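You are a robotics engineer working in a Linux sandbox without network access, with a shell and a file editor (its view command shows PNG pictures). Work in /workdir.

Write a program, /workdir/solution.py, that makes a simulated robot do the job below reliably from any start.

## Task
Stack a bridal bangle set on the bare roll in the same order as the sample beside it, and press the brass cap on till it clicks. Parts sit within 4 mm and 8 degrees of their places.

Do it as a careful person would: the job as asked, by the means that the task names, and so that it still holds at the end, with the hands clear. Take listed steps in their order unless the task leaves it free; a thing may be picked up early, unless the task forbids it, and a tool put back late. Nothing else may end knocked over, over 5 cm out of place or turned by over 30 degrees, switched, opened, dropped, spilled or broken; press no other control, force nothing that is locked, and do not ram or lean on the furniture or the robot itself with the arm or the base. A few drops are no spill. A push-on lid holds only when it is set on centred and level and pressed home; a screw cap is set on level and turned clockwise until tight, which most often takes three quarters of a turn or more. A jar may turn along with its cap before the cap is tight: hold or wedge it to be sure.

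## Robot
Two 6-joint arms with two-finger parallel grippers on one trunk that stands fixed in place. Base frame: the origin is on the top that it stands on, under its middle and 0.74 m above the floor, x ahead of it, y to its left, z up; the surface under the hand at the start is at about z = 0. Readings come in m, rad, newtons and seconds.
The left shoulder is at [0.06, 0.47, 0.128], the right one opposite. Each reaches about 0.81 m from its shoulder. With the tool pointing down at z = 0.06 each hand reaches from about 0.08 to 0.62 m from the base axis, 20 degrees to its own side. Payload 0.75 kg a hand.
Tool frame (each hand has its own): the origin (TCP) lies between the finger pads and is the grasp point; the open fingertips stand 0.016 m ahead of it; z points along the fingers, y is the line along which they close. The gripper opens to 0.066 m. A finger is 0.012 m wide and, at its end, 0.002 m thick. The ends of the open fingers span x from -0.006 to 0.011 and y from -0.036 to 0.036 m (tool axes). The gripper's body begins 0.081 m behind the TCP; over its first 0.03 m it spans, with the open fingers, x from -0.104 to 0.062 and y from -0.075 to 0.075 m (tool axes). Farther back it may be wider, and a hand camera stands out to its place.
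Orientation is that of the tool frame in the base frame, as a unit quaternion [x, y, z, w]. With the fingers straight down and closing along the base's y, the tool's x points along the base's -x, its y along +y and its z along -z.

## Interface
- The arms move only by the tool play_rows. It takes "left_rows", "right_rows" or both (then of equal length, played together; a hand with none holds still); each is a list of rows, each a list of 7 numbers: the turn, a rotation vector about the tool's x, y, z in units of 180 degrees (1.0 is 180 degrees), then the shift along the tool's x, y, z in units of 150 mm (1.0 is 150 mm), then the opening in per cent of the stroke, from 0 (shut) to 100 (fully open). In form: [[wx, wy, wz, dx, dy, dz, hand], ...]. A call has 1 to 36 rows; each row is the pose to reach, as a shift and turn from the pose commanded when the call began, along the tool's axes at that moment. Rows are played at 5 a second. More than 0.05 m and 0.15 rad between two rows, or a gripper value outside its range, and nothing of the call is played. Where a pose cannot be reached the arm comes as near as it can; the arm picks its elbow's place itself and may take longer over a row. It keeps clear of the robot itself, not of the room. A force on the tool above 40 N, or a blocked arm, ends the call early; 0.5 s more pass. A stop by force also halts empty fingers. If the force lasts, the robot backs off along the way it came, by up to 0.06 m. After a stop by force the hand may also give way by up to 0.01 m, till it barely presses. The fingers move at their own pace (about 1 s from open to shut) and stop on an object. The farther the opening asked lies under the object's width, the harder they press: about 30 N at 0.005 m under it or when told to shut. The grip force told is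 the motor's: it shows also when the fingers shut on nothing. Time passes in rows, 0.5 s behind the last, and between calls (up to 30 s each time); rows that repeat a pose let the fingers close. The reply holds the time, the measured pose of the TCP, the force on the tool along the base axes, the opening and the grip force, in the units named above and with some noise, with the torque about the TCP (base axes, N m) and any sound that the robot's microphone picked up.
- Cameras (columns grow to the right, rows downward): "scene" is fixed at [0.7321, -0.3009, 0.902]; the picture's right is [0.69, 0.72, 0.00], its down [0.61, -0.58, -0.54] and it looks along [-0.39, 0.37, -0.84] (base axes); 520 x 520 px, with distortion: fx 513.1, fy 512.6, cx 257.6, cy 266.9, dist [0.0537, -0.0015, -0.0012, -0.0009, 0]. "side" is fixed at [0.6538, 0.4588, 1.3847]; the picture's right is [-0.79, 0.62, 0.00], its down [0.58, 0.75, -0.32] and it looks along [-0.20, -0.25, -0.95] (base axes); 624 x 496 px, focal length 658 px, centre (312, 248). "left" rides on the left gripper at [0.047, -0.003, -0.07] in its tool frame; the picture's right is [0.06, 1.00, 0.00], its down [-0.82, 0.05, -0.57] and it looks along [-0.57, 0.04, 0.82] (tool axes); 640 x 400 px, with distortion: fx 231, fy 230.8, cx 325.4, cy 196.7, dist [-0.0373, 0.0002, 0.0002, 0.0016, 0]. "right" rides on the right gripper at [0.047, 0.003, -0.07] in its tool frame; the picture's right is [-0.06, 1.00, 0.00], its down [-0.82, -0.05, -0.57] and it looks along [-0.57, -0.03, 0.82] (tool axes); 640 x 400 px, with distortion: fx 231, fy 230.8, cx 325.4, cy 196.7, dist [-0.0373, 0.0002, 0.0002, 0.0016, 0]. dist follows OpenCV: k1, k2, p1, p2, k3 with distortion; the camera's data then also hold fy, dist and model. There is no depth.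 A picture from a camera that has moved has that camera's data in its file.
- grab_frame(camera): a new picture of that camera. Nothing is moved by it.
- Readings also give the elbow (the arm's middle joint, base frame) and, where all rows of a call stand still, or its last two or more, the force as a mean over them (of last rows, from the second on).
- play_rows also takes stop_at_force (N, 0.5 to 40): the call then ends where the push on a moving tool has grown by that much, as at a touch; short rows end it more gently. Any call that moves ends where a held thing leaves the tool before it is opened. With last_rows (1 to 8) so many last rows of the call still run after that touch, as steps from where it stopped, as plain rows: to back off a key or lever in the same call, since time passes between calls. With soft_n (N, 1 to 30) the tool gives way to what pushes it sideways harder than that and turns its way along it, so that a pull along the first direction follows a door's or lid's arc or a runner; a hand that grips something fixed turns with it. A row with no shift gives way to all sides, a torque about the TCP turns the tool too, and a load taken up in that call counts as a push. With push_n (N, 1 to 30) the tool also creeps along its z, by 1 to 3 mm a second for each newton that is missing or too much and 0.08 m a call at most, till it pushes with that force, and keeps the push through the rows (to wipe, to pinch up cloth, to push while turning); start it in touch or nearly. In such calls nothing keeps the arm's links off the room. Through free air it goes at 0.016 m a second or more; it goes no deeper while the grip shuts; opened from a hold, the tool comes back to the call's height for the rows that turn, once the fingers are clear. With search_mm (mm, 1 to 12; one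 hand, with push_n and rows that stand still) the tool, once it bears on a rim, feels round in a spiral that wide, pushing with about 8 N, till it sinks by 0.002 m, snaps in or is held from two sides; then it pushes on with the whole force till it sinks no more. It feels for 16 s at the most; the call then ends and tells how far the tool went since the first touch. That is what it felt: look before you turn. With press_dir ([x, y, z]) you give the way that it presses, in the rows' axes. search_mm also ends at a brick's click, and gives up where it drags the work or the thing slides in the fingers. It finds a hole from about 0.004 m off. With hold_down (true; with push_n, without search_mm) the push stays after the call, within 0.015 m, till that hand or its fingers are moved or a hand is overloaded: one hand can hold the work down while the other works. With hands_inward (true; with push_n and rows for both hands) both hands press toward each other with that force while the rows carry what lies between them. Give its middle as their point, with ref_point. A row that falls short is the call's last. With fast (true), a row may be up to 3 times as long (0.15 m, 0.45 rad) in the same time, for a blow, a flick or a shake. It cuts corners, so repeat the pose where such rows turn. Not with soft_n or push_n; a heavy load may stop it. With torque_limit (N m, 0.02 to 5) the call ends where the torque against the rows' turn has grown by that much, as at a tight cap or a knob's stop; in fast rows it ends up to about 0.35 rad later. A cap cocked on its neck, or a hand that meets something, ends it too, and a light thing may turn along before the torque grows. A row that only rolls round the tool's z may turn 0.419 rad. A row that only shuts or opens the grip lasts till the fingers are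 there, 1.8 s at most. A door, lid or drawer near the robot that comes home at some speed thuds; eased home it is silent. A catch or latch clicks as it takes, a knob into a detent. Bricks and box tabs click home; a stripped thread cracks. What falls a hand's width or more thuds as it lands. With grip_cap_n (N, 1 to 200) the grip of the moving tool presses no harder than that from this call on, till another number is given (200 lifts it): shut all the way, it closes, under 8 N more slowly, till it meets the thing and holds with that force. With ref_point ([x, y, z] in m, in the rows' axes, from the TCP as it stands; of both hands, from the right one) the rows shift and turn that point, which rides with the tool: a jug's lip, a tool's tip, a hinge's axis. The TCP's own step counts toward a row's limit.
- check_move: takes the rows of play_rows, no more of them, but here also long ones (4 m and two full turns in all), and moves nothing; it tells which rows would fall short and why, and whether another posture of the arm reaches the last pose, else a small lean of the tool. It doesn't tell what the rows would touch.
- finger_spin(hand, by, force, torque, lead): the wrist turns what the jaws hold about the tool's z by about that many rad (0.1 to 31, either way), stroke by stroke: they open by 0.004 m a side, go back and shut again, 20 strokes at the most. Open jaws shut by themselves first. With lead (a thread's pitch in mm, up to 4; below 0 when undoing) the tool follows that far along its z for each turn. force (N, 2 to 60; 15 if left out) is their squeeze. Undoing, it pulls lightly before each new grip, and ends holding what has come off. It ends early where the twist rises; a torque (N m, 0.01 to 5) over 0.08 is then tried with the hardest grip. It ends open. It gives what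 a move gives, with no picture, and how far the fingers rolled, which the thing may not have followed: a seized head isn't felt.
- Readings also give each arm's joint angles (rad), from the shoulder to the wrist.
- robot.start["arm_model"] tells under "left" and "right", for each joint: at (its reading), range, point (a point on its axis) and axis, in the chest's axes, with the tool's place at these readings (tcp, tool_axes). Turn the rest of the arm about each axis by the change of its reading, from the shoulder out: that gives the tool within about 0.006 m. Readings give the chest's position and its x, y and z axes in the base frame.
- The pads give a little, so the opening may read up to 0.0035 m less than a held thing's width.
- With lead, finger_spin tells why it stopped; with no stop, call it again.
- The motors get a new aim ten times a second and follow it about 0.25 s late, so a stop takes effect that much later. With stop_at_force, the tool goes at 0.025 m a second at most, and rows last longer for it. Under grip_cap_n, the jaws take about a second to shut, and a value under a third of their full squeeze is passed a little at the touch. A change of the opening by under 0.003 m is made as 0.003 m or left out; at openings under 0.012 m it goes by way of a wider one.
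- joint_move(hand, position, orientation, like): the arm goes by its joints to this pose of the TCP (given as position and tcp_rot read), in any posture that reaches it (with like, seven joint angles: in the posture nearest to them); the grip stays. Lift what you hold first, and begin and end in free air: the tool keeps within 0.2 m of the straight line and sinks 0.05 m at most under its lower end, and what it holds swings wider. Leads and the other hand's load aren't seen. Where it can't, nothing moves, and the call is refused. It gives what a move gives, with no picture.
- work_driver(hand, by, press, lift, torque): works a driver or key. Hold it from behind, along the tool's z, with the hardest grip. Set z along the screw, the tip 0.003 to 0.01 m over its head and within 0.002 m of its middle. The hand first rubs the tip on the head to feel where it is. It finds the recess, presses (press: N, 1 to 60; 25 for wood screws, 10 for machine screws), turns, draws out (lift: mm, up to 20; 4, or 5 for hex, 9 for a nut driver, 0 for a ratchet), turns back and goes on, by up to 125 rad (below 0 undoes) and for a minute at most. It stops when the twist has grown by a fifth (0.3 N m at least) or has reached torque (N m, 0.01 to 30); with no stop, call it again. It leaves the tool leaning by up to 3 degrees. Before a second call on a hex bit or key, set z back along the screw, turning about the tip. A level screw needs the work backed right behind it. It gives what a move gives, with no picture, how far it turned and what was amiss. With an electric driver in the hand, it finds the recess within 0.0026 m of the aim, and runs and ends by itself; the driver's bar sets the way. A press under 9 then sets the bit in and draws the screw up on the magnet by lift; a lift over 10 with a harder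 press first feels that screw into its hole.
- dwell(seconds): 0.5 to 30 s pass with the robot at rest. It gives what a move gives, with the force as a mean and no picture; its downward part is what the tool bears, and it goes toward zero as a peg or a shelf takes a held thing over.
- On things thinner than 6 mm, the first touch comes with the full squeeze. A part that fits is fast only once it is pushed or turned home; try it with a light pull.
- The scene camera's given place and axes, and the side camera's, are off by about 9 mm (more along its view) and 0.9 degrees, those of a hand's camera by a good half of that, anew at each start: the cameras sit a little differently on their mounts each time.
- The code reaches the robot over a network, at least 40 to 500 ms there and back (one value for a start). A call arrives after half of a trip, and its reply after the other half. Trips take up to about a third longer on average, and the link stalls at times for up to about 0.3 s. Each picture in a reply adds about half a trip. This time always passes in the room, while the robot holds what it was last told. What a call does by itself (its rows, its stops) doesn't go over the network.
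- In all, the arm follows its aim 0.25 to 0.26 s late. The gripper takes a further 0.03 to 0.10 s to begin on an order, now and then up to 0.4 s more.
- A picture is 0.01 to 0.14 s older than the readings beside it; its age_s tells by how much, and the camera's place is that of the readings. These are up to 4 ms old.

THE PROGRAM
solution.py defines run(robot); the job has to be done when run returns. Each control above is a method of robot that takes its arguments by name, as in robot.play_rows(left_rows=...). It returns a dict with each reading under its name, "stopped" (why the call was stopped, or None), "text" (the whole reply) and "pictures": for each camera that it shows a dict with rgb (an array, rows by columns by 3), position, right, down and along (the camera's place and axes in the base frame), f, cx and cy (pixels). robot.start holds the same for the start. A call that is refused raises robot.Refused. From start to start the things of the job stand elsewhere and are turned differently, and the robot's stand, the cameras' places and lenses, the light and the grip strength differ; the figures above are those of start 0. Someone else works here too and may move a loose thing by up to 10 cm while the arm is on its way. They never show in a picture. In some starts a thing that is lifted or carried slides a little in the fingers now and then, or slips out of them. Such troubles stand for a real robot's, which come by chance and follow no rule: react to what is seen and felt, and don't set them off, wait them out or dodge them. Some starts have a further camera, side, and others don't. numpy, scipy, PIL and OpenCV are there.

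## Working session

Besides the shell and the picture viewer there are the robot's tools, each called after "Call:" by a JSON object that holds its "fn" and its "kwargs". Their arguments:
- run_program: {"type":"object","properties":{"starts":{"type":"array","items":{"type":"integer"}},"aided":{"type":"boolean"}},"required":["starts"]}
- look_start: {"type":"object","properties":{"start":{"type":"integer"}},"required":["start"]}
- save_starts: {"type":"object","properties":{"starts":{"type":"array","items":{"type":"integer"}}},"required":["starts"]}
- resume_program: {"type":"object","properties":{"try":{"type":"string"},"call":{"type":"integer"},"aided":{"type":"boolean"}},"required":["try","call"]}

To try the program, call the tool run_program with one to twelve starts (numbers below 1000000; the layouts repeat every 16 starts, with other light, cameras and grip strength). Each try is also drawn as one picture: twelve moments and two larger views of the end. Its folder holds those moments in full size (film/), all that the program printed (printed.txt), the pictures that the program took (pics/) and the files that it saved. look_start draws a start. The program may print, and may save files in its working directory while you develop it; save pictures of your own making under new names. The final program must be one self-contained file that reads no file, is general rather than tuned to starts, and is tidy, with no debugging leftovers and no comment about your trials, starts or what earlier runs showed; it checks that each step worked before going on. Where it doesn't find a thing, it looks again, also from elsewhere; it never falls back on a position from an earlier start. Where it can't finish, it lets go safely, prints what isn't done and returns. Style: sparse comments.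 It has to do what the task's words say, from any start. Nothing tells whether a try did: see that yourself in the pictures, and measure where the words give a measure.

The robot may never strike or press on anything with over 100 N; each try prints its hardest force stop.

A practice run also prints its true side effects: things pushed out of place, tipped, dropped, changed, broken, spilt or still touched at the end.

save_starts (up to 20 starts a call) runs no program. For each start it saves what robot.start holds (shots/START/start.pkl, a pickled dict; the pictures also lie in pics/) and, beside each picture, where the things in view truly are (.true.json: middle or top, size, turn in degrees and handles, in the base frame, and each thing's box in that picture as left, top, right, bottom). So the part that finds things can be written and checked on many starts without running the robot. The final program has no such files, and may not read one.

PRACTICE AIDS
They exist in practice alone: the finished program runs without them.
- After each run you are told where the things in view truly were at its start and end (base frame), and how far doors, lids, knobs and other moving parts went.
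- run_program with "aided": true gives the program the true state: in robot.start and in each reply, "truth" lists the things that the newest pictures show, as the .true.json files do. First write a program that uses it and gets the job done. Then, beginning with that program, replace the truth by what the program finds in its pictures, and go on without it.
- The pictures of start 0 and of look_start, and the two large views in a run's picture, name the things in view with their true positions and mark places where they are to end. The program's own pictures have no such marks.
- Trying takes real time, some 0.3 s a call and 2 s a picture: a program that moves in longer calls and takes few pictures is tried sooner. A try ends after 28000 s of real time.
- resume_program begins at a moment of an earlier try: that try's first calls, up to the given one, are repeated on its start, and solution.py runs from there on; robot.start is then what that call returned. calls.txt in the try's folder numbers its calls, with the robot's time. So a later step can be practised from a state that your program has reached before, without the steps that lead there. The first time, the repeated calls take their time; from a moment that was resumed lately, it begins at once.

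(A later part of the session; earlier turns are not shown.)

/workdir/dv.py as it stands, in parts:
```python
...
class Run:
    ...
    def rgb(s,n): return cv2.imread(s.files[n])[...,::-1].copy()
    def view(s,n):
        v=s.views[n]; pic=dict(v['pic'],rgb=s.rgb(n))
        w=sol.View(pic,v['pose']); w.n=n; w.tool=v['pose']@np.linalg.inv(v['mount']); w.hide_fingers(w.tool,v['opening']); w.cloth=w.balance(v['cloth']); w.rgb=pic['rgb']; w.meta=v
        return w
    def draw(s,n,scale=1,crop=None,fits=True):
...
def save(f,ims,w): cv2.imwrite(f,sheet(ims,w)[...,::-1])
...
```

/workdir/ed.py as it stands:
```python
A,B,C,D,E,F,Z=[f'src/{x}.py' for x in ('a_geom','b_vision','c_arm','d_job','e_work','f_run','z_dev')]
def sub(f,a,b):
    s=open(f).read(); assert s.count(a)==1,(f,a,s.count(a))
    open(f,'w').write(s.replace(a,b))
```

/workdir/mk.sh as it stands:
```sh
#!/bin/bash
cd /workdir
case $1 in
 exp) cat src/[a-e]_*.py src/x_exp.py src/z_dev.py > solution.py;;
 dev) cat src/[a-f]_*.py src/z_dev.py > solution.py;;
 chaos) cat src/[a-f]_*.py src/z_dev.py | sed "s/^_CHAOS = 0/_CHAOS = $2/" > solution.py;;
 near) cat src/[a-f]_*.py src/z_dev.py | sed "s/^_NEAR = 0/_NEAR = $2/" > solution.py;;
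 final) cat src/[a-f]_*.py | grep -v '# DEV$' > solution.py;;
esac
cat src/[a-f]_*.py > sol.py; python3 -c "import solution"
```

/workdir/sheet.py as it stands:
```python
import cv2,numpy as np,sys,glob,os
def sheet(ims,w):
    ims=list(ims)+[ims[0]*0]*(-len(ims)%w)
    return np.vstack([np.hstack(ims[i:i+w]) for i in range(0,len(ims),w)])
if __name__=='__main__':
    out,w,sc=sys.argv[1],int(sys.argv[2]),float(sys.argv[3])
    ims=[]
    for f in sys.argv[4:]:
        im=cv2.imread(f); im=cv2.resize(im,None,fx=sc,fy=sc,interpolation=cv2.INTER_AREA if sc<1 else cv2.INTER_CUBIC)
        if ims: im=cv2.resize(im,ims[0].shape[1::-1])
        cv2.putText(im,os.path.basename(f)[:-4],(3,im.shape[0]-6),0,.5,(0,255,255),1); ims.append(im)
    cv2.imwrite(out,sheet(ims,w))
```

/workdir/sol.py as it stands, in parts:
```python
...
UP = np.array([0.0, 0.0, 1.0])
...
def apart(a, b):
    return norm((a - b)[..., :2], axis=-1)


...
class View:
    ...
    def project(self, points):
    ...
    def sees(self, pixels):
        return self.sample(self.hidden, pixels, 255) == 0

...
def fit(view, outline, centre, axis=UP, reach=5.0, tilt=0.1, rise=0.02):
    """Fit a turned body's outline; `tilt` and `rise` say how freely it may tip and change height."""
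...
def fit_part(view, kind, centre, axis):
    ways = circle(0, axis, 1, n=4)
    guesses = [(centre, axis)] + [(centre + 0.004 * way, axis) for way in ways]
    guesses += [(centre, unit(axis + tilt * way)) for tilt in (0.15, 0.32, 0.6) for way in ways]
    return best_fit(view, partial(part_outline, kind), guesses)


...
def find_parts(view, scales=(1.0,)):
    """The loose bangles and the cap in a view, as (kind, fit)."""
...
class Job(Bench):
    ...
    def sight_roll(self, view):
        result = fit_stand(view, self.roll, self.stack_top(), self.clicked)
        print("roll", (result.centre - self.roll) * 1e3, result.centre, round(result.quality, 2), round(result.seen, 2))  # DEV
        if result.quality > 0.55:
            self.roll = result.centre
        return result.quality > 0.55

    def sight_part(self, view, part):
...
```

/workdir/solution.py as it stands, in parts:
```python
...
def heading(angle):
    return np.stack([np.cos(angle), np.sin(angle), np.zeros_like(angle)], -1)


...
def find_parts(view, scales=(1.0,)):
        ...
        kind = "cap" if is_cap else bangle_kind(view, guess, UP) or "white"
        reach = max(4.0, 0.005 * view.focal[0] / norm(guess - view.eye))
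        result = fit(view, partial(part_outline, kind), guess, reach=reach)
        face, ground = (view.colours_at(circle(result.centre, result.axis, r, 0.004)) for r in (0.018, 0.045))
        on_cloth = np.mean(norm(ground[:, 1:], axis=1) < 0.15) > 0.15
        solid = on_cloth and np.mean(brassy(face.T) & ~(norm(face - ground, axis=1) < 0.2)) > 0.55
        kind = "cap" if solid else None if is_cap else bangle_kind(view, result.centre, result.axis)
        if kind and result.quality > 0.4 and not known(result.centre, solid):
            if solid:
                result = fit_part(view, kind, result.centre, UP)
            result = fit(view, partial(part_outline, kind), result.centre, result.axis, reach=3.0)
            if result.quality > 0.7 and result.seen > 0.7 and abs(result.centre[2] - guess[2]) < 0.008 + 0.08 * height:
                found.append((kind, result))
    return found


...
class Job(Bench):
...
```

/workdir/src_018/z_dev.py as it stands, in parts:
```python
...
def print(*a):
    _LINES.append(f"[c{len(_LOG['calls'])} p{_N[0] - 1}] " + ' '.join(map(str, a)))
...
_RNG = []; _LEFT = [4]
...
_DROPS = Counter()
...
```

```bash
cd /workdir && python3 - <<'E'
from ed import *
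sub(E,'''        if result.quality > 0.55:
            self.roll = result.centre
        return result.quality > 0.55
''','''        found = result.quality > (0.55 if self.stacked == self.order else 0.7)
        if found:
            self.roll = result.centre
        return found
''')
E
./mk.sh dev; sed 's/  */ /g' runs/018_start215/dev.txt | sed -n '/p111\]/,$p' | cut -c1-130; python3 dv.py 018_start215 3 1.6 130,0,530,300 115 119 120; sed 's/  */ /g' runs/018_start212/dev.txt | sed -n '/p88\]/,$p' | grep -v "held\|sight\|entered\|down\|gripped\|press\| roll" | cut -c1-100 | head -30
```

```text
[c306 p111] roll [ 0.0574 -0.3079 1.2006] [ 0.3192 -0.0292 0.1374] 0.79 1.0
[c306 p111] stack gorewhregrblblgrrewhrego 3.26 
[c306 p111] plan cap [0.5109 0.03 0.0114] 0.18 left 0.4 -0.77
[c309 p112] sight cap [-0.5383 1.5625 0.4101] [0.5103 0.0315 0.0118] [0.2585 0.0235 0.9657] 0.99 0.89
[c309 p112] plan cap [0.5103 0.0315 0.0118] 0.46 left 0.64 -0.57
[c311 p113] sight cap [-0.1263 -0.1065 -0.8759] [0.5102 0.0314 0.011 ] [0.2638 0.0215 0.9643] 0.98 0.99
[c314 p113] gripped 0.0169 19.9 [ 0.0322 -0.4317 -0.7051] 4.2
[c316 p114] held cap 0.0169 [-0.0923 0.0076 -0.3602] [-0.0516 -0.374 0.0384] 0.99 0.83
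[c318 p115] held cap 0.0169 [-0.0225 0.1024 -0.2739] [-0.1636 -0.221 0.1204] 1.0 0.83
[c318 p115] roll [-1.2317 6.9317 0.0689] [ 0.318 -0.0222 0.1375] 0.44 0.17
[c324 p118] stand [ 0.3172 -0.0231 0.1375] 0.0 0.0
[c326 p119] held cap 0.0169 [-0.0344 0.0369 -0.0707] [-0.0284 -0.0943 0.0212] 1.0 0.83
[c326 p119] roll [-2.2609 0.7195 -0.3791] [ 0.317 -0.0285 0.137 ] 0.63 0.21
[c328 p120] held cap 0.0169 [ 0.0907 -0.0094 0.0178] [ 0.0122 0.2769 -0.0106] 0.97 0.83
[c328 p120] roll [-0.1012 0.1927 -0.0117] [ 0.3169 -0.0283 0.137 ] 0.91 0.12
[c331 p120] press 0 [0.3969 0.2718 1.1044] [1.8, -2.8, 3.4] 
[c332 p120] press 8 [ 0.2975 -0.0268 0.3027] [-1.9, 3.9, 8.4] 
[c333 p120] NOTE play_rows None ['heard: snap']
[c333 p120] press 14 [ 0.4075 0.0802 -0.3879] [0.8, -2.7, 11.6] snap
[c339 p121] roll [ 2.3559 -0.7231 0.5658] [ 0.3192 -0.029 0.1376] 0.74 1.0
[c339 p121] stack gorewhregrblblgrrewhrego 3.37 
[c339 p121] Done: the bangles match the sample, and the cap clicked home.
[c340 p121] real 650 cpu 56
[c230 p88] perched red [-17.0085 -0.9462 -16.8405] [-0.8291 -0.0997 0.5502] 0 1.0 []
[c230 p88] plan red [ 0.3332 -0.1768 0.0134] 0.15 right 0.24 1.02
[c233 p89] plan red [ 0.3325 -0.1776 0.0122] 0.15 right 0.24 1.02
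[c250 p95] stack gorewhregrblblgrre 2.56 
[c250 p95] plan white [ 0.5036 -0.3238 0.0136] 0.12 right 0.24 0.52
[c252 p96] plan white [ 0.5016 -0.3247 0.0132] 0.11 right 0.32 0.32
[c269 p102] stack gorewhregrblblgrrewh 2.63 
[c269 p102] plan red [0.3311 0.1255 0.0152] 0.49 left 0.32 -0.9
[c272 p103] plan red [0.3342 0.1207 0.0136] 0.62 left 0.32 -0.91
[c289 p109] stack gorewhregrblblgrrewhre 3.58 
[c326 p127] stand [0.3157 0.0312 0.1375] 0.18037974683544303 0.5316455696202531
[c326 p127] stand [0.2287 0.2202 0.1375] 0.2560240963855422 0.42168674698795183
[c367 p147] stand [0.3163 0.0338 0.1375] 0.2101133391455972 0.5204882301656495
[c367 p147] stand [0.2263 0.2228 0.1375] 0.10054347826086957 0.5489130434782609
[c367 p147] plan gold [0.5098 0.3155 0.0154] 0.03 left 0.24 -0.33
[c369 p148] plan gold [0.5084 0.3162 0.013 ] 0.05 left 0.24 -0.13
[c387 p154] stack gorewhregrblblgrrewhrego 3.66 
[c387 p154] plan cap [0.4605 0.0071 0.0126] 0.14 left 0.32 -0.86
[c389 p155] plan cap [0.4603 0.0076 0.0143] 0.14 left 0.32 -0.86
[c405 p159] NOTE play_rows None ['heard: snap']
[c410 p160] stack gorewhregrblblgrrewhrego 3.78 
[c410 p160] Done: the bangles match the sample, and the cap clicked home.
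[c411 p160] real 752 cpu 68
```

View /workdir/v/o.png

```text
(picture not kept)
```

```bash
cd /workdir && grep "{'" runs/018_start212/dev.txt | sed 's/  */ /g' | cut -c1-90 | grep -v "{'[a-z]*': [3-9]}" ; cat > t28.py <<'E'
from dv import *
from sol import *
r=Run('018_start212'); P=np.array([0.509,0.3155,0.015]); ims=[]
for n,m in r.views.items():
    if m['tag']!='survey': continue
    v=r.view(n); px=v.project(P[None])[0]
    if not(20<px[0]<620 and 20<px[1]<380) or not v.sees(px[None])[0]: continue
    f=[(k,round(x.quality,2)) for k,x in find_parts(v) if norm(v.project(x.centre[None])[0]-px)<25]
    print(n,px.round(),f)
    im=cv2.copyMakeBorder(r.rgb(n),60,60,60,60,0)[int(px[1]):int(px[1])+120,int(px[0]):int(px[0])+120]
    im=cv2.resize(im,None,fx=2,fy=2,interpolation=cv2.INTER_CUBIC); cv2.putText(im,f"{n} {[k for k,_ in f]}",(3,15),0,.5,(255,0,0),1); ims.append(im)
save('v/o.png',ims,7)
E
python3 t28.py
```

```text
[c53 p23] {'cap': 7, 'white': 1} [0.4605 0.0071 0.0126] 
[c53 p23] {'pink': 10} [ 0.4389 -0.0706 0.0126] 
[c53 p23] {'cap': 1, 'gold': 4} [0.5098 0.3155 0.0154] 
[c53 p23] {'blue': 2} [ 0.3379 -0.266 0.0133] 
9 [502. 162.] [('gold', np.float64(0.94))]
11 [369. 161.] [('gold', np.float64(0.98))]
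12 [347. 142.] [('gold', np.float64(0.71))]
14 [242. 144.] [('gold', np.float64(0.82))]
17 [349. 266.] []
18 [577. 139.] []
19 [302. 314.] []
21 [349. 319.] []
84 [437. 145.] [('cap', np.float64(0.77))]
113 [507. 163.] [('cap', np.float64(0.78))]
115 [369. 162.] [('gold', np.float64(0.95))]
116 [347. 142.] [('gold', np.float64(0.92))]
118 [242. 145.] []
121 [349. 266.] []
122 [578. 138.] []
123 [303. 315.] []
125 [349. 320.] []
129 [585. 141.] []
130 [610. 156.] [('gold', np.float64(0.87))]
134 [332.  93.] [('gold', np.float64(0.78))]
135 [320. 238.] [('gold', np.float64(0.74))]
136 [211. 124.] [('gold', np.float64(0.92))]
140 [388. 312.] []
141 [366. 244.] []
142 [534. 150.] []
```

View /workdir/v/o.png

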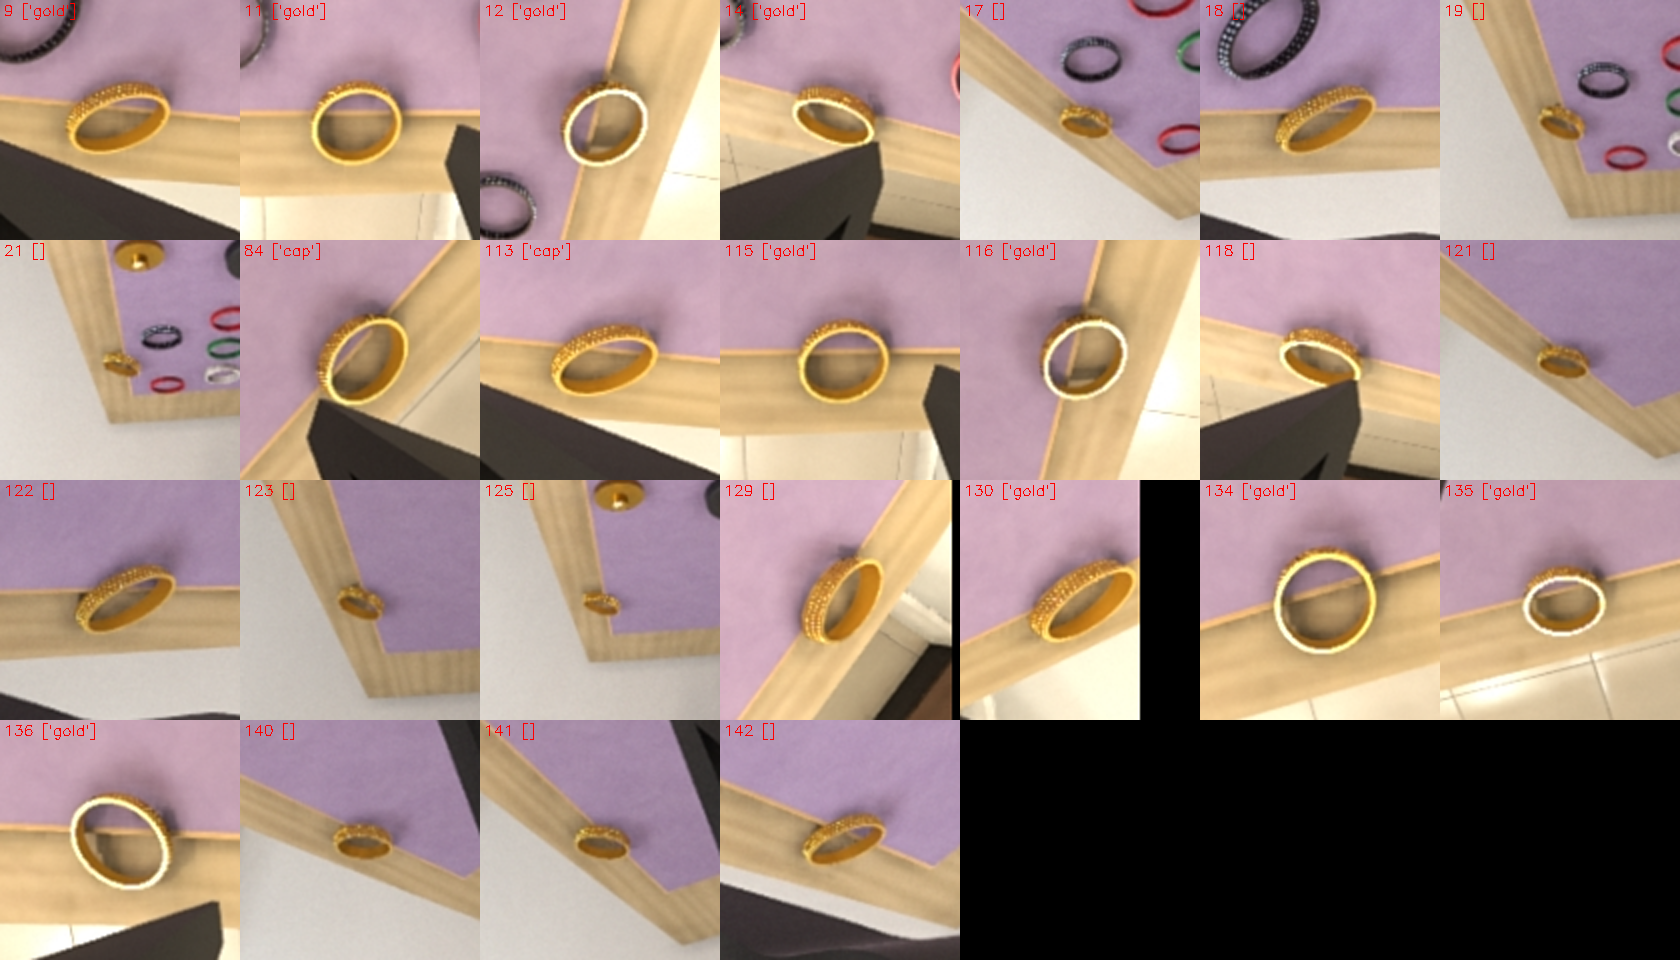

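```bash
cd /workdir && cat > t29.py <<'E'
from dv import *
from sol import *
import re
from multiprocessing import Pool
def one(d):
    rows=[]; r=Run(d[5:])
    pl=[l for l in open(d+'/dev.txt') if '] plan cap' in l]
    if not pl: return rows
    P=np.array([float(x) for x in re.findall(r'-?\d+\.\d*',pl[0].split('plan cap')[1])[:3]])
    for n,m in r.views.items():
        if not any(f['n']==n and f['tag']=='find_parts' and f['what'][1][0]=='cap' for f in r.log['fits']): continue
        v=r.view(n)
        for k,x in find_parts(v):
            if k!='cap': continue
            g=fit_part(v,'gold',x.centre,UP); g=fit(v,partial(part_outline,'gold'),g.centre,g.axis,reach=3.0)
            rows.append((d[5:],n,bool(apart(x.centre,P)<.045),x.quality,g.quality,norm(x.centre-v.eye),x.centre))
    return rows
if __name__=='__main__':
    rows=sum(Pool(2).map(one,sorted(glob.glob('runs/01[178]_*'))),[])
    t=np.array([x[3:6] for x in rows if x[2]]); print('true caps',len(t),'cap q',np.percentile(t[:,0],[0,5,25,50]).round(2),'gold q',np.percentile(t[:,1],[50,75,95,100]).round(2),'diff',np.percentile(t[:,0]-t[:,1],[0,2,5,10,50]).round(2))
    for x in rows:
        if not x[2]: print(x[:2],np.round(x[3:6],2),x[6].round(3))
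E
time OMP_NUM_THREADS=1 python3 t29.py
```

```text
true caps 313 cap q [0.72 0.86 0.93 0.99] gold q [0.62 0.68 0.75 0.95] diff [-0.08  0.16  0.21  0.23  0.34]
('011_start1', 75) [0.82 0.83 0.26] [0.519 0.287 0.016]
('011_start13', 120) [1.   0.56 0.31] [ 0.268 -0.069  0.017]
('011_start13', 121) [1.   0.67 0.28] [ 0.267 -0.07   0.017]
('011_start13', 122) [1.   0.68 0.3 ] [ 0.267 -0.07   0.017]
('011_start13', 124) [0.93 0.68 0.14] [ 0.267 -0.069  0.014]
('011_start4', 6) [0.81 0.98 0.36] [0.482 0.334 0.031]
('011_start4', 9) [0.81 0.99 0.37] [0.5   0.299 0.029]
('011_start4', 14) [0.87 0.97 0.35] [0.493 0.314 0.032]
('017_start209', 9) [0.72 0.94 0.36] [0.52  0.272 0.031]
('017_start209', 14) [0.88 0.97 0.36] [0.505 0.29  0.033]
('017_start209', 75) [0.79 0.94 0.24] [0.517 0.286 0.017]
('017_start209', 111) [0.83 0.94 0.37] [0.514 0.292 0.027]
('018_start204', 126) [0.86 0.66 0.45] [ 0.353  0.18  -0.004]
('018_start212', 6) [0.94 0.95 0.37] [0.483 0.333 0.035]
('018_start212', 40) [0.82 1.   0.26] [0.5   0.319 0.015]
('018_start212', 61) [0.87 0.95 0.18] [0.502 0.314 0.019]
('018_start212', 76) [0.78 0.99 0.25] [0.501 0.315 0.014]
('018_start212', 84) [0.77 0.96 0.32] [0.498 0.314 0.031]
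('018_start212', 84) [0.73 0.61 0.33] [0.196 0.204 0.034]
('018_start212', 113) [0.78 0.93 0.38] [0.499 0.302 0.027]
real	2m26.332s
user	4m23.377s
sys	0m4.710s
```

```bash
cd /workdir && python3 - <<'E'
from ed import *
sub(B,'''            if solid:
                result = fit_part(view, kind, result.centre, UP)
''','''            if solid:
                # A gold bangle with wood behind it looks solid too.
                kind, result = max([(k, fit_part(view, k, result.centre, UP)) for k in ("cap", "gold")],
                                   key=lambda option: option[1].quality)
''')
s=open(Z).read()
if '_SHIFT' not in s:
    s+='''
_SHIFT = 0
_pick = Job.pick
def _pick2(s, part):
    _pick(s, part)
    if not _RNG: _RNG.append(np.random.default_rng(int(abs(s.arm.robot.start['pictures']['scene']['position'][0]) * 1e4)))
    g = _RNG[0]; level = len(s.stacked)
    if _SHIFT and not _DROPS[level] and g.random() < (0.7 if level in (0, 12) else 0.2):
        _DROPS[level] += 1
        for _ in range(100):
            off = heading(np.array(g.uniform(0, 6.283))) * g.uniform(0.03, 0.1)
            if apart(s.roll + off, s.sample) > 0.15: break
        print('CHAOS roll belief', level, off * 1e3)
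        s.roll = s.roll + off
Job.pick = _pick2
'''
    open(Z,'w').write(s)
m=open('mk.sh').read()
if 'shift)' not in m:
    m=m.replace(" final)",' shift) cat src/[a-f]_*.py src/z_dev.py | sed "s/^_SHIFT = 0/_SHIFT = 1/" > solution.py;;\n final)')
    open('mk.sh','w').write(m)
E
./mk.sh shift; tail -18 solution.py | head -4; python3 t28.py | grep -v "\[\]"
```

```text
    return yaw, top
Job.centre_over_roll = _cor2
if _NEAR == 9: Job.read_sample = lambda s: []

9 [502. 162.] [('gold', np.float64(0.94))]
11 [369. 161.] [('gold', np.float64(0.98))]
12 [347. 142.] [('gold', np.float64(0.71))]
14 [242. 144.] [('gold', np.float64(0.82))]
84 [437. 145.] [('gold', np.float64(0.96))]
113 [507. 163.] [('gold', np.float64(0.94))]
115 [369. 162.] [('gold', np.float64(0.95))]
116 [347. 142.] [('gold', np.float64(0.92))]
130 [610. 156.] [('gold', np.float64(0.87))]
134 [332.  93.] [('gold', np.float64(0.78))]
135 [320. 238.] [('gold', np.float64(0.74))]
136 [211. 124.] [('gold', np.float64(0.92))]
```

Call:
{"fn": "run_program", "kwargs": {"starts": [204,212,216,217,218,219]}}

```text
start 204: the program ran to its end; ended at 1016 s after 440 calls; force stops 0; side effects: none; picture: runs/019_start204/film.png
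truly, at the start (base frame, m): bare bangle roll middle [0.338, 0.101, 0.078], turned -156.0 degrees; beaded gold bangle middle [0.271, -0.02, 0.015], turned 165.0 degrees; red bangle middle [0.441, 0.402, 0.013], turned -163.0 degrees; carved white bangle middle [0.437, -0.289, 0.014], turned 88.0 degrees; red bangle middle [0.357, 0.223, 0.013], turned 89.0 degrees; green bangle middle [0.353, -0.037, 0.013], turned 89.0 degrees; studded black bangle middle [0.518, 0.222, 0.014], turned -60.0 degrees; studded black bangle middle [0.218, -0.188, 0.014], turned -115.0 degrees; green bangle middle [0.359, 0.321, 0.013], turned 89.0 degrees; red bangle middle [0.351, -0.135, 0.013], turned 89.0 degrees; carved white bangle middle [0.361, 0.419, 0.014], turned 89.0 degrees; red bangle middle [0.477, -0.15, 0.013], turned -14.0 degrees; beaded gold bangle middle [0.457, 0.319, 0.015], turned 89.0 degrees; brass roll cap middle [0.476, 0.086, 0.021], turned -67.0 degrees; sample bangle set middle [0.241, 0.255, 0.085], turned 89.0 degrees; blue bangle middle [0.349, -0.233, 0.013], turned 89.0 degrees
truly, at the end (base frame, m): bare bangle roll middle [0.333, 0.083, 0.078], turned -152.0 degrees; beaded gold bangle middle [0.333, 0.082, 0.029], turned 171.0 degrees; red bangle middle [0.332, 0.084, 0.039], turned -179.0 degrees; carved white bangle middle [0.332, 0.082, 0.109], turned 86.0 degrees; red bangle middle [0.333, 0.082, 0.057], turned 71.0 degrees; green bangle middle [0.333, 0.083, 0.065], turned 83.0 degrees; studded black bangle middle [0.333, 0.083, 0.073], turned -107.0 degrees; studded black bangle middle [0.332, 0.083, 0.083], turned -88.0 degrees; green bangle middle [0.332, 0.083, 0.092], turned 37.0 degrees; red bangle middle [0.332, 0.083, 0.1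], turned 99.0 degrees; carved white bangle middle [0.334, 0.082, 0.048], turned 53.0 degrees; red bangle middle [0.332, 0.082, 0.118], turned -21.0 degrees; beaded gold bangle middle [0.332, 0.084, 0.128], turned 55.0 degrees; brass roll cap middle [0.333, 0.083, 0.15], turned -82.0 degrees; boxed cuff middle [0.235, -0.645, 0.034], turned 180.0 degrees; sample bangle set middle [0.241, 0.255, 0.085], turned 89.0 degrees
[c108 p42] CHAOS roll belief 2 [ 44.2331 -28.6561   0.    ]
[c164 p70] Trying again: the white bangle could not be centred over the roll.
[c210 p85] CHAOS roll belief 3 [-26.1424 -64.5342   0.    ]
[c262 p103] CHAOS roll belief 5 [42.4354  0.1196  0.    ]
[c439 p163] Done: the bangles match the sample, and the cap clicked home.
[c440 p163] real 874 cpu 84

start 212: the program ran to its end; ended at 841 s after 406 calls; force stops 0; side effects: none; picture: runs/019_start212/film.png
truly, at the start (base frame, m): bare bangle roll middle [0.315, 0.029, 0.078], turned 85.0 degrees; beaded gold bangle middle [0.221, -0.073, 0.015], turned 158.0 degrees; red bangle middle [0.441, 0.418, 0.013], turned 101.0 degrees; carved white bangle middle [0.5, -0.328, 0.012], turned 117.0 degrees; red bangle middle [0.345, 0.186, 0.013], turned 89.0 degrees; green bangle middle [0.34, -0.074, 0.013], turned 89.0 degrees; studded black bangle middle [0.444, 0.224, 0.014], turned -160.0 degrees; studded black bangle middle [0.249, -0.2, 0.014], turned -169.0 degrees; green bangle middle [0.347, 0.284, 0.013], turned 89.0 degrees; red bangle middle [0.331, -0.18, 0.013], turned -89.0 degrees; carved white bangle middle [0.349, 0.382, 0.014], turned 89.0 degrees; red bangle middle [0.472, -0.159, 0.013], turned 169.0 degrees; beaded gold bangle middle [0.51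, 0.312, 0.014], turned -161.0 degrees; brass roll cap middle [0.46, 0.003, 0.021], turned -91.0 degrees; sample bangle set middle [0.229, 0.219, 0.085], turned 89.0 degrees; purple work board middle [0.33, 0.057, 0.005], turned 89.0 degrees
truly, at the end (base frame, m): bare bangle roll middle [0.314, 0.036, 0.078], turned 85.0 degrees; beaded gold bangle middle [0.315, 0.036, 0.128], turned -164.0 degrees; red bangle middle [0.315, 0.034, 0.039], turned 46.0 degrees; carved white bangle middle [0.315, 0.035, 0.109], turned -175.0 degrees; red bangle middle [0.315, 0.036, 0.1], turned -171.0 degrees; green bangle middle [0.315, 0.035, 0.065], turned 129.0 degrees; studded black bangle middle [0.314, 0.036, 0.073], turned 173.0 degrees; studded black bangle middle [0.315, 0.037, 0.083], turned -172.0 degrees; green bangle middle [0.315, 0.037, 0.092], turned 22.0 degrees; red bangle middle [0.315, 0.036, 0.118], turned -128.0 degrees; carved white bangle middle [0.315, 0.036, 0.048], turned 43.0 degrees; red bangle middle [0.315, 0.037, 0.057], turned -166.0 degrees; beaded gold bangle middle [0.315, 0.036, 0.029], turned 147.0 degrees; brass roll cap middle [0.314, 0.036, 0.15], turned -101.0 degrees; boxed cuff middle [0.235, -0.645, 0.034], turned 180.0 degrees; blue bangle middle [0.335, -0.269, 0.013], turned 89.0 degrees
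[c66 p28] CHAOS roll belief 0 [ 74.0026 -62.2811   0.    ]
[c66 p28] Trying again: the gold bangle needs another hold to go on the roll.
[c147 p57] CHAOS roll belief 3 [ 54.1472 -43.8127   0.    ]
[c174 p68] CHAOS roll belief 4 [-32.1575  49.237    0.    ]
[c242 p93] CHAOS roll belief 7 [ 71.0068 -22.2624   0.    ]
[c270 p104] CHAOS roll belief 8 [ 8.9644 45.0093  0.    ]
[c270 p104] Trying again: the red bangle needs another hold to go on the roll.
[c378 p140] CHAOS roll belief 12 [ 5.1915 30.0582  0.    ]
[c405 p147] Done: the bangles match the sample, and the cap clicked home.
[c406 p147] real 814 cpu 76

start 216: the program ran to its end; ended at 1112 s after 515 calls; force stops 0; side effects: none; picture: runs/019_start216/film.png
truly, at the start (base frame, m): bare bangle roll middle [0.315, 0.063, 0.078], turned 87.0 degrees; beaded gold bangle middle [0.253, -0.065, 0.015], turned 87.0 degrees; red bangle middle [0.533, 0.364, 0.012], turned -93.0 degrees; carved white bangle middle [0.46, -0.337, 0.014], turned -166.0 degrees; red bangle middle [0.363, 0.19, 0.013], turned 87.0 degrees; green bangle middle [0.351, -0.069, 0.013], turned 87.0 degrees; studded black bangle middle [0.514, 0.112, 0.014], turned -31.0 degrees; studded black bangle middle [0.261, -0.148, 0.014], turned 69.0 degrees; green bangle middle [0.386, 0.286, 0.013], turned 100.0 degrees; red bangle middle [0.347, -0.167, 0.013], turned 87.0 degrees; carved white bangle middle [0.372, 0.386, 0.014], turned 87.0 degrees; red bangle middle [0.445, -0.172, 0.013], turned 87.0 degrees; beaded gold bangle middle [0.498, 0.282, 0.015], turned 164.0 degrees; brass roll cap middle [0.421, 0.099, 0.021], turned -114.0 degrees; sample bangle set middle [0.248, 0.226, 0.085], turned 87.0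 degrees; blue bangle middle [0.342, -0.265, 0.013], turned 87.0 degrees
truly, at the end (base frame, m): bare bangle roll middle [0.315, 0.063, 0.078], turned 87.0 degrees; beaded gold bangle middle [0.315, 0.063, 0.029], turned 97.0 degrees; red bangle middle [0.315, 0.063, 0.039], turned -161.0 degrees; carved white bangle middle [0.315, 0.063, 0.109], turned -121.0 degrees; red bangle middle [0.315, 0.064, 0.1], turned 59.0 degrees; green bangle middle [0.314, 0.063, 0.092], turned 79.0 degrees; studded black bangle middle [0.314, 0.062, 0.073], turned -61.0 degrees; studded black bangle middle [0.314, 0.062, 0.083], turned 81.0 degrees; green bangle middle [0.314, 0.063, 0.065], turned 71.0 degrees; red bangle middle [0.315, 0.063, 0.118], turned 102.0 degrees; carved white bangle middle [0.315, 0.063, 0.048], turned 46.0 degrees; red bangle middle [0.315, 0.061, 0.057], turned 114.0 degrees; beaded gold bangle middle [0.315, 0.064, 0.128], turned 133.0 degrees; brass roll cap middle [0.315, 0.063, 0.15], turned -69.0 degrees; boxed cuff middle [0.235, -0.645, 0.034], turned 180.0 degrees; blue bangle middle [0.342, -0.265, 0.013], turned 87.0 degrees
[c66 p28] CHAOS roll belief 0 [18.6202 42.1751  0.    ]
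[c95 p39] CHAOS roll belief 1 [-10.3896 -36.7937   0.    ]
[c164 p64] CHAOS roll belief 4 [-46.2613   3.1986   0.    ]
[c194 p75] CHAOS roll belief 5 [62.9256 -7.5935  0.    ]
[c287 p107] CHAOS roll belief 9 [-46.4109   9.5573   0.    ]
[c314 p118] CHAOS roll belief 10 [-38.5031   8.3533   0.    ]
[c342 p129] CHAOS roll belief 11 [29.6373 13.0403  0.    ]
[c398 p157] Trying again: the gold bangle could not be centred over the roll.
[c455 p181] Trying again: the gold bangle is not where it was.
[c514 p199] Done: the bangles match the sample, and the cap clicked home.
[c515 p199] real 981 cpu 107

start 217: the program ran to its end; ended at 855 s after 388 calls; force stops 0; side effects: none; picture: runs/019_start217/film.png
truly, at the start (base frame, m): bare bangle roll middle [0.32, 0.073, 0.078], turned 90.0 degrees; beaded gold bangle middle [0.252, -0.074, 0.015], turned -173.0 degrees; red bangle middle [0.47, 0.449, 0.013], turned 163.0 degrees; carved white bangle middle [0.509, -0.277, 0.014], turned -86.0 degrees; red bangle middle [0.363, 0.203, 0.013], turned 90.0 degrees; green bangle middle [0.361, -0.057, 0.013], turned 90.0 degrees; studded black bangle middle [0.515, 0.155, 0.014], turned 169.0 degrees; studded black bangle middle [0.242, -0.219, 0.014], turned -77.0 degrees; green bangle middle [0.353, 0.323, 0.013], turned -77.0 degrees; red bangle middle [0.387, -0.172, 0.013], turned -163.0 degrees; carved white bangle middle [0.369, 0.417, 0.014], turned 155.0 degrees; red bangle middle [0.503, -0.168, 0.013], turned 133.0 degrees; beaded gold bangle middle [0.482, 0.3, 0.015], turned 126.0 degrees; brass roll cap middle [0.42, 0.119, 0.021], turned 64.0 degrees; sample bangle set middle [0.246, 0.234, 0.085], turned 90.0 degrees; purple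 work board middle [0.35, 0.073, 0.005], turned 90.0 degrees
truly, at the end (base frame, m): bare bangle roll middle [0.32, 0.073, 0.078], turned 89.0 degrees; beaded gold bangle middle [0.32, 0.073, 0.029], turned -159.0 degrees; red bangle middle [0.32, 0.074, 0.039], turned 132.0 degrees; carved white bangle middle [0.32, 0.073, 0.109], turned -44.0 degrees; red bangle middle [0.321, 0.074, 0.118], turned -178.0 degrees; green bangle middle [0.32, 0.073, 0.065], turned 70.0 degrees; studded black bangle middle [0.321, 0.073, 0.073], turned 136.0 degrees; studded black bangle middle [0.321, 0.073, 0.083], turned -22.0 degrees; green bangle middle [0.321, 0.072, 0.092], turned -141.0 degrees; red bangle middle [0.32, 0.073, 0.1], turned 147.0 degrees; carved white bangle middle [0.321, 0.073, 0.048], turned 122.0 degrees; red bangle middle [0.321, 0.074, 0.057], turned 165.0 degrees; beaded gold bangle middle [0.321, 0.074, 0.128], turned 92.0 degrees; brass roll cap middle [0.32, 0.073, 0.15], turned 110.0 degrees; boxed cuff middle [0.235, -0.645, 0.034], turned 180.0 degrees; sample bangle set middle [0.246, 0.234, 0.085], turned 90.0 degrees
[c66 p28] CHAOS roll belief 0 [-70.1574   0.702    0.    ]
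[c89 p37] Trying again: the red bangle is not where it was.
[c255 p95] CHAOS roll belief 8 [41.0652  5.8211  0.    ]
[c255 p95] Trying again: the red bangle needs another hold to go on the roll.
[c341 p124] CHAOS roll belief 11 [48.1087 24.2242  0.    ]
[c387 p138] Done: the bangles match the sample, and the cap clicked home.
[c388 p138] real 778 cpu 76

start 218: the program ran to its end; ended at 1309 s after 571 calls; force stops 0; side effects: none; picture: runs/019_start218/film.png
truly, at the start (base frame, m): bare bangle roll middle [0.319, 0.147, 0.078], turned 89.0 degrees; beaded gold bangle middle [0.236, 0.017, 0.015], turned 175.0 degrees; red bangle middle [0.508, 0.539, 0.013], turned 33.0 degrees; carved white bangle middle [0.477, -0.218, 0.014], turned 38.0 degrees; red bangle middle [0.364, 0.276, 0.013], turned 89.0 degrees; green bangle middle [0.355, 0.003, 0.013], turned 167.0 degrees; studded black bangle middle [0.491, 0.288, 0.014], turned 86.0 degrees; studded black bangle middle [0.248, -0.085, 0.014], turned 142.0 degrees; green bangle middle [0.366, 0.374, 0.013], turned 89.0 degrees; red bangle middle [0.393, -0.087, 0.013], turned -6.0 degrees; carved white bangle middle [0.342, 0.517, 0.014], turned 141.0 degrees; red bangle middle [0.523, -0.088, 0.011], turned -137.0 degrees; beaded gold bangle middle [0.468, 0.395, 0.015], turned 109.0 degrees; brass roll cap middle [0.487, 0.186, 0.021], turned -72.0 degrees; sample bangle set middle [0.247, 0.309, 0.085], turned 89.0 degrees; boxed cuff middle [0.235, -0.545, 0.034], turned 180.0 degrees
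truly, at the end (base frame, m): bare bangle roll middle [0.319, 0.147, 0.078], turned 89.0 degrees; beaded gold bangle middle [0.319, 0.148, 0.029], turned -167.0 degrees; red bangle middle [0.319, 0.146, 0.039], turned -26.0 degrees; carved white bangle middle [0.319, 0.147, 0.109], turned 175.0 degrees; red bangle middle [0.319, 0.148, 0.057], turned 71.0 degrees; green bangle middle [0.318, 0.146, 0.065], turned 174.0 degrees; studded black bangle middle [0.319, 0.147, 0.073], turned 58.0 degrees; studded black bangle middle [0.319, 0.147, 0.083], turned 167.0 degrees; green bangle middle [0.318, 0.147, 0.092], turned 43.0 degrees; red bangle middle [0.319, 0.146, 0.1], turned 0.0 degrees; carved white bangle middle [0.319, 0.147, 0.048], turned 93.0 degrees; red bangle middle [0.319, 0.147, 0.118], turned -89.0 degrees; beaded gold bangle middle [0.318, 0.146, 0.128], turned 65.0 degrees; brass roll cap middle [0.319, 0.147, 0.15], turned -90.0 degrees; boxed cuff middle [0.235, -0.545, 0.034], turned 180.0 degrees; sample bangle set middle [0.247, 0.309, 0.085], turned 89.0 degrees
[c167 p61] Trying again: the black bangle is not where it was.
[c188 p69] CHAOS roll belief 5 [ 37.8447 -53.8711   0.    ]
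[c244 p97] Trying again: the black bangle could not be centred over the roll.
[c291 p112] CHAOS roll belief 6 [ 85.0327 -37.5674   0.    ]
[c362 p137] CHAOS roll belief 9 [32.1948 -3.8517  0.    ]
[c433 p162] CHAOS roll belief 12 [  8.2832 -50.3803   0.    ]
[c489 p190] Trying again: the brass cap could not be centred over the roll.
[c570 p219] Done: the bangles match the sample, and the cap clicked home.
[c571 p219] real 1092 cpu 104

start 219: the program ran to its end; ended at 846 s after 367 calls; force stops 0; side effects: none; picture: runs/019_start219/film.png
truly, at the start (base frame, m): bare bangle roll middle [0.323, 0.066, 0.078], turned 91.0 degrees; beaded gold bangle middle [0.262, -0.034, 0.015], turned -14.0 degrees; red bangle middle [0.389, 0.489, 0.013], turned -101.0 degrees; carved white bangle middle [0.508, -0.318, 0.014], turned -141.0 degrees; red bangle middle [0.363, 0.196, 0.013], turned 91.0 degrees; green bangle middle [0.366, -0.064, 0.013], turned 91.0 degrees; studded black bangle middle [0.472, 0.24, 0.014], turned -180.0 degrees; studded black bangle middle [0.27, -0.163, 0.014], turned 91.0 degrees; green bangle middle [0.362, 0.294, 0.013], turned 91.0 degrees; red bangle middle [0.368, -0.162, 0.013], turned 91.0 degrees; carved white bangle middle [0.361, 0.392, 0.014], turned 91.0 degrees; red bangle middle [0.475, -0.16, 0.013], turned 82.0 degrees; beaded gold bangle middle [0.515, 0.33, 0.015], turned -19.0 degrees; brass roll cap middle [0.429, 0.066, 0.021], turned -158.0 degrees; sample bangle set middle [0.246, 0.225, 0.085], turned 91.0 degrees; pink bangle middle [0.464, -0.063, 0.013], turned 91.0 degrees
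truly, at the end (base frame, m): bare bangle roll middle [0.323, 0.065, 0.078], turned 91.0 degrees; beaded gold bangle middle [0.323, 0.066, 0.029], turned 20.0 degrees; red bangle middle [0.323, 0.067, 0.039], turned 15.0 degrees; carved white bangle middle [0.323, 0.066, 0.109], turned -92.0 degrees; red bangle middle [0.322, 0.067, 0.057], turned 65.0 degrees; green bangle middle [0.322, 0.064, 0.065], turned 101.0 degrees; studded black bangle middle [0.322, 0.066, 0.073], turned 164.0 degrees; studded black bangle middle [0.322, 0.065, 0.083], turned 143.0 degrees; green bangle middle [0.321, 0.066, 0.092], turned 28.0 degrees; red bangle middle [0.322, 0.064, 0.118], turned 74.0 degrees; carved white bangle middle [0.322, 0.066, 0.048], turned 48.0 degrees; red bangle middle [0.322, 0.065, 0.1], turned 141.0 degrees; beaded gold bangle middle [0.322, 0.065, 0.128], turned -59.0 degrees; brass roll cap middle [0.323, 0.065, 0.15], turned -86.0 degrees; boxed cuff middle [0.235, -0.645, 0.034], turned 180.0 degrees; blue bangle middle [0.369, -0.26, 0.013], turned 91.0 degrees
[c126 p47] Trying again: the red bangle is not where it was.
[c187 p69] CHAOS roll belief 5 [-30.3178   1.4984   0.    ]
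[c316 p116] CHAOS roll belief 11 [31.7431 40.4677  0.    ]
[c366 p130] Done: the bangles match the sample, and the cap clicked home.
[c367 p130] real 785 cpu 63
```

```bash
cd /workdir && f(){ sed 's/  */ /g' runs/$1/dev.txt | sed -n "/p$2\] CHAOS/,/p$3\]/p" | grep -v held | cut -c1-110; echo; }; f 019_start204 42 51; f 019_start216 129 138;  f 019_start218 69 78; f 019_start218 162 171; python3 - <<'E'
from dv import *
ims=[]
for rn,ns in(('019_start204',(44,45,46)),('019_start216',(131,132,133)),('019_start218',(71,72,73)),('019_start218',(164,165,166))):
    r=Run(rn); ims+=[r.draw(n,0.7,fits=False) for n in ns]
save('v/o.png',ims,3)
E
```

```text
[c108 p42] CHAOS roll belief 2 [ 44.2331 -28.6561 0. ]
[c110 p43] roll [-11.1278 3.5161 0.1474] [0.3655 0.0792 0.1376] 0.15 0.5
[c116 p46] stand [0.3333 0.1063 0.1375] 0.0 0.0
[c118 p47] roll [ 2.6366 6.8676 -0.095 ] [0.3792 0.0825 0.1373] 0.13 0.65
[c124 p50] stand [0.3297 0.1033 0.1375] 0.0 0.0
[c124 p50] stand [0.5277 0.2233 0.1375] 0.5472312703583062 0.003257328990228013

[c342 p129] CHAOS roll belief 11 [29.6373 13.0403 0. ]
[c344 p130] roll [-1.7142 -8.1699 0.0287] [0.3404 0.0665 0.1375] 0.2 0.69
[c350 p133] stand [0.2511 0.2305 0.1375] 0.38 0.26
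[c350 p133] stand [0.3171 0.0625 0.1375] 0.3368421052631579 0.17894736842105263
[c352 p134] roll [-6.297 3.5359 0.0709] [0.3358 0.0782 0.1375] 0.25 0.52
[c358 p137] stand [0.2342 0.2235 0.1375] 0.2786885245901639 0.4918032786885246
[c358 p137] stand [0.3182 0.0615 0.1375] 0.3333333333333333 0.16129032258064516

[c188 p69] CHAOS roll belief 5 [ 37.8447 -53.8711 0. ]
[c190 p70] roll [0.5243 4.9848 0.1077] [0.361 0.0903 0.1371] 0.09 0.67
[c196 p73] stand [0.3249 0.143 0.1375] 0.0 0.0
[c198 p74] roll [10.7711 -1.7509 0.0289] [0.3713 0.0835 0.137 ] 0.17 0.82
[c204 p77] stand [0.3219 0.1402 0.1375] 0.0 0.0

[c433 p162] CHAOS roll belief 12 [ 8.2832 -50.3803 0. ]
[c435 p163] roll [0.8655 2.6874 0.0183] [0.3319 0.0918 0.1369] 0.16 0.44
[c441 p166] stand [0.3212 0.1411 0.1375] 0.0 0.0
[c443 p167] roll [-1.3308 4.5746 0.0146] [0.3297 0.0936 0.1369] 0.17 0.45
[c449 p170] stand [0.3209 0.1414 0.1375] 0.0 0.0
```

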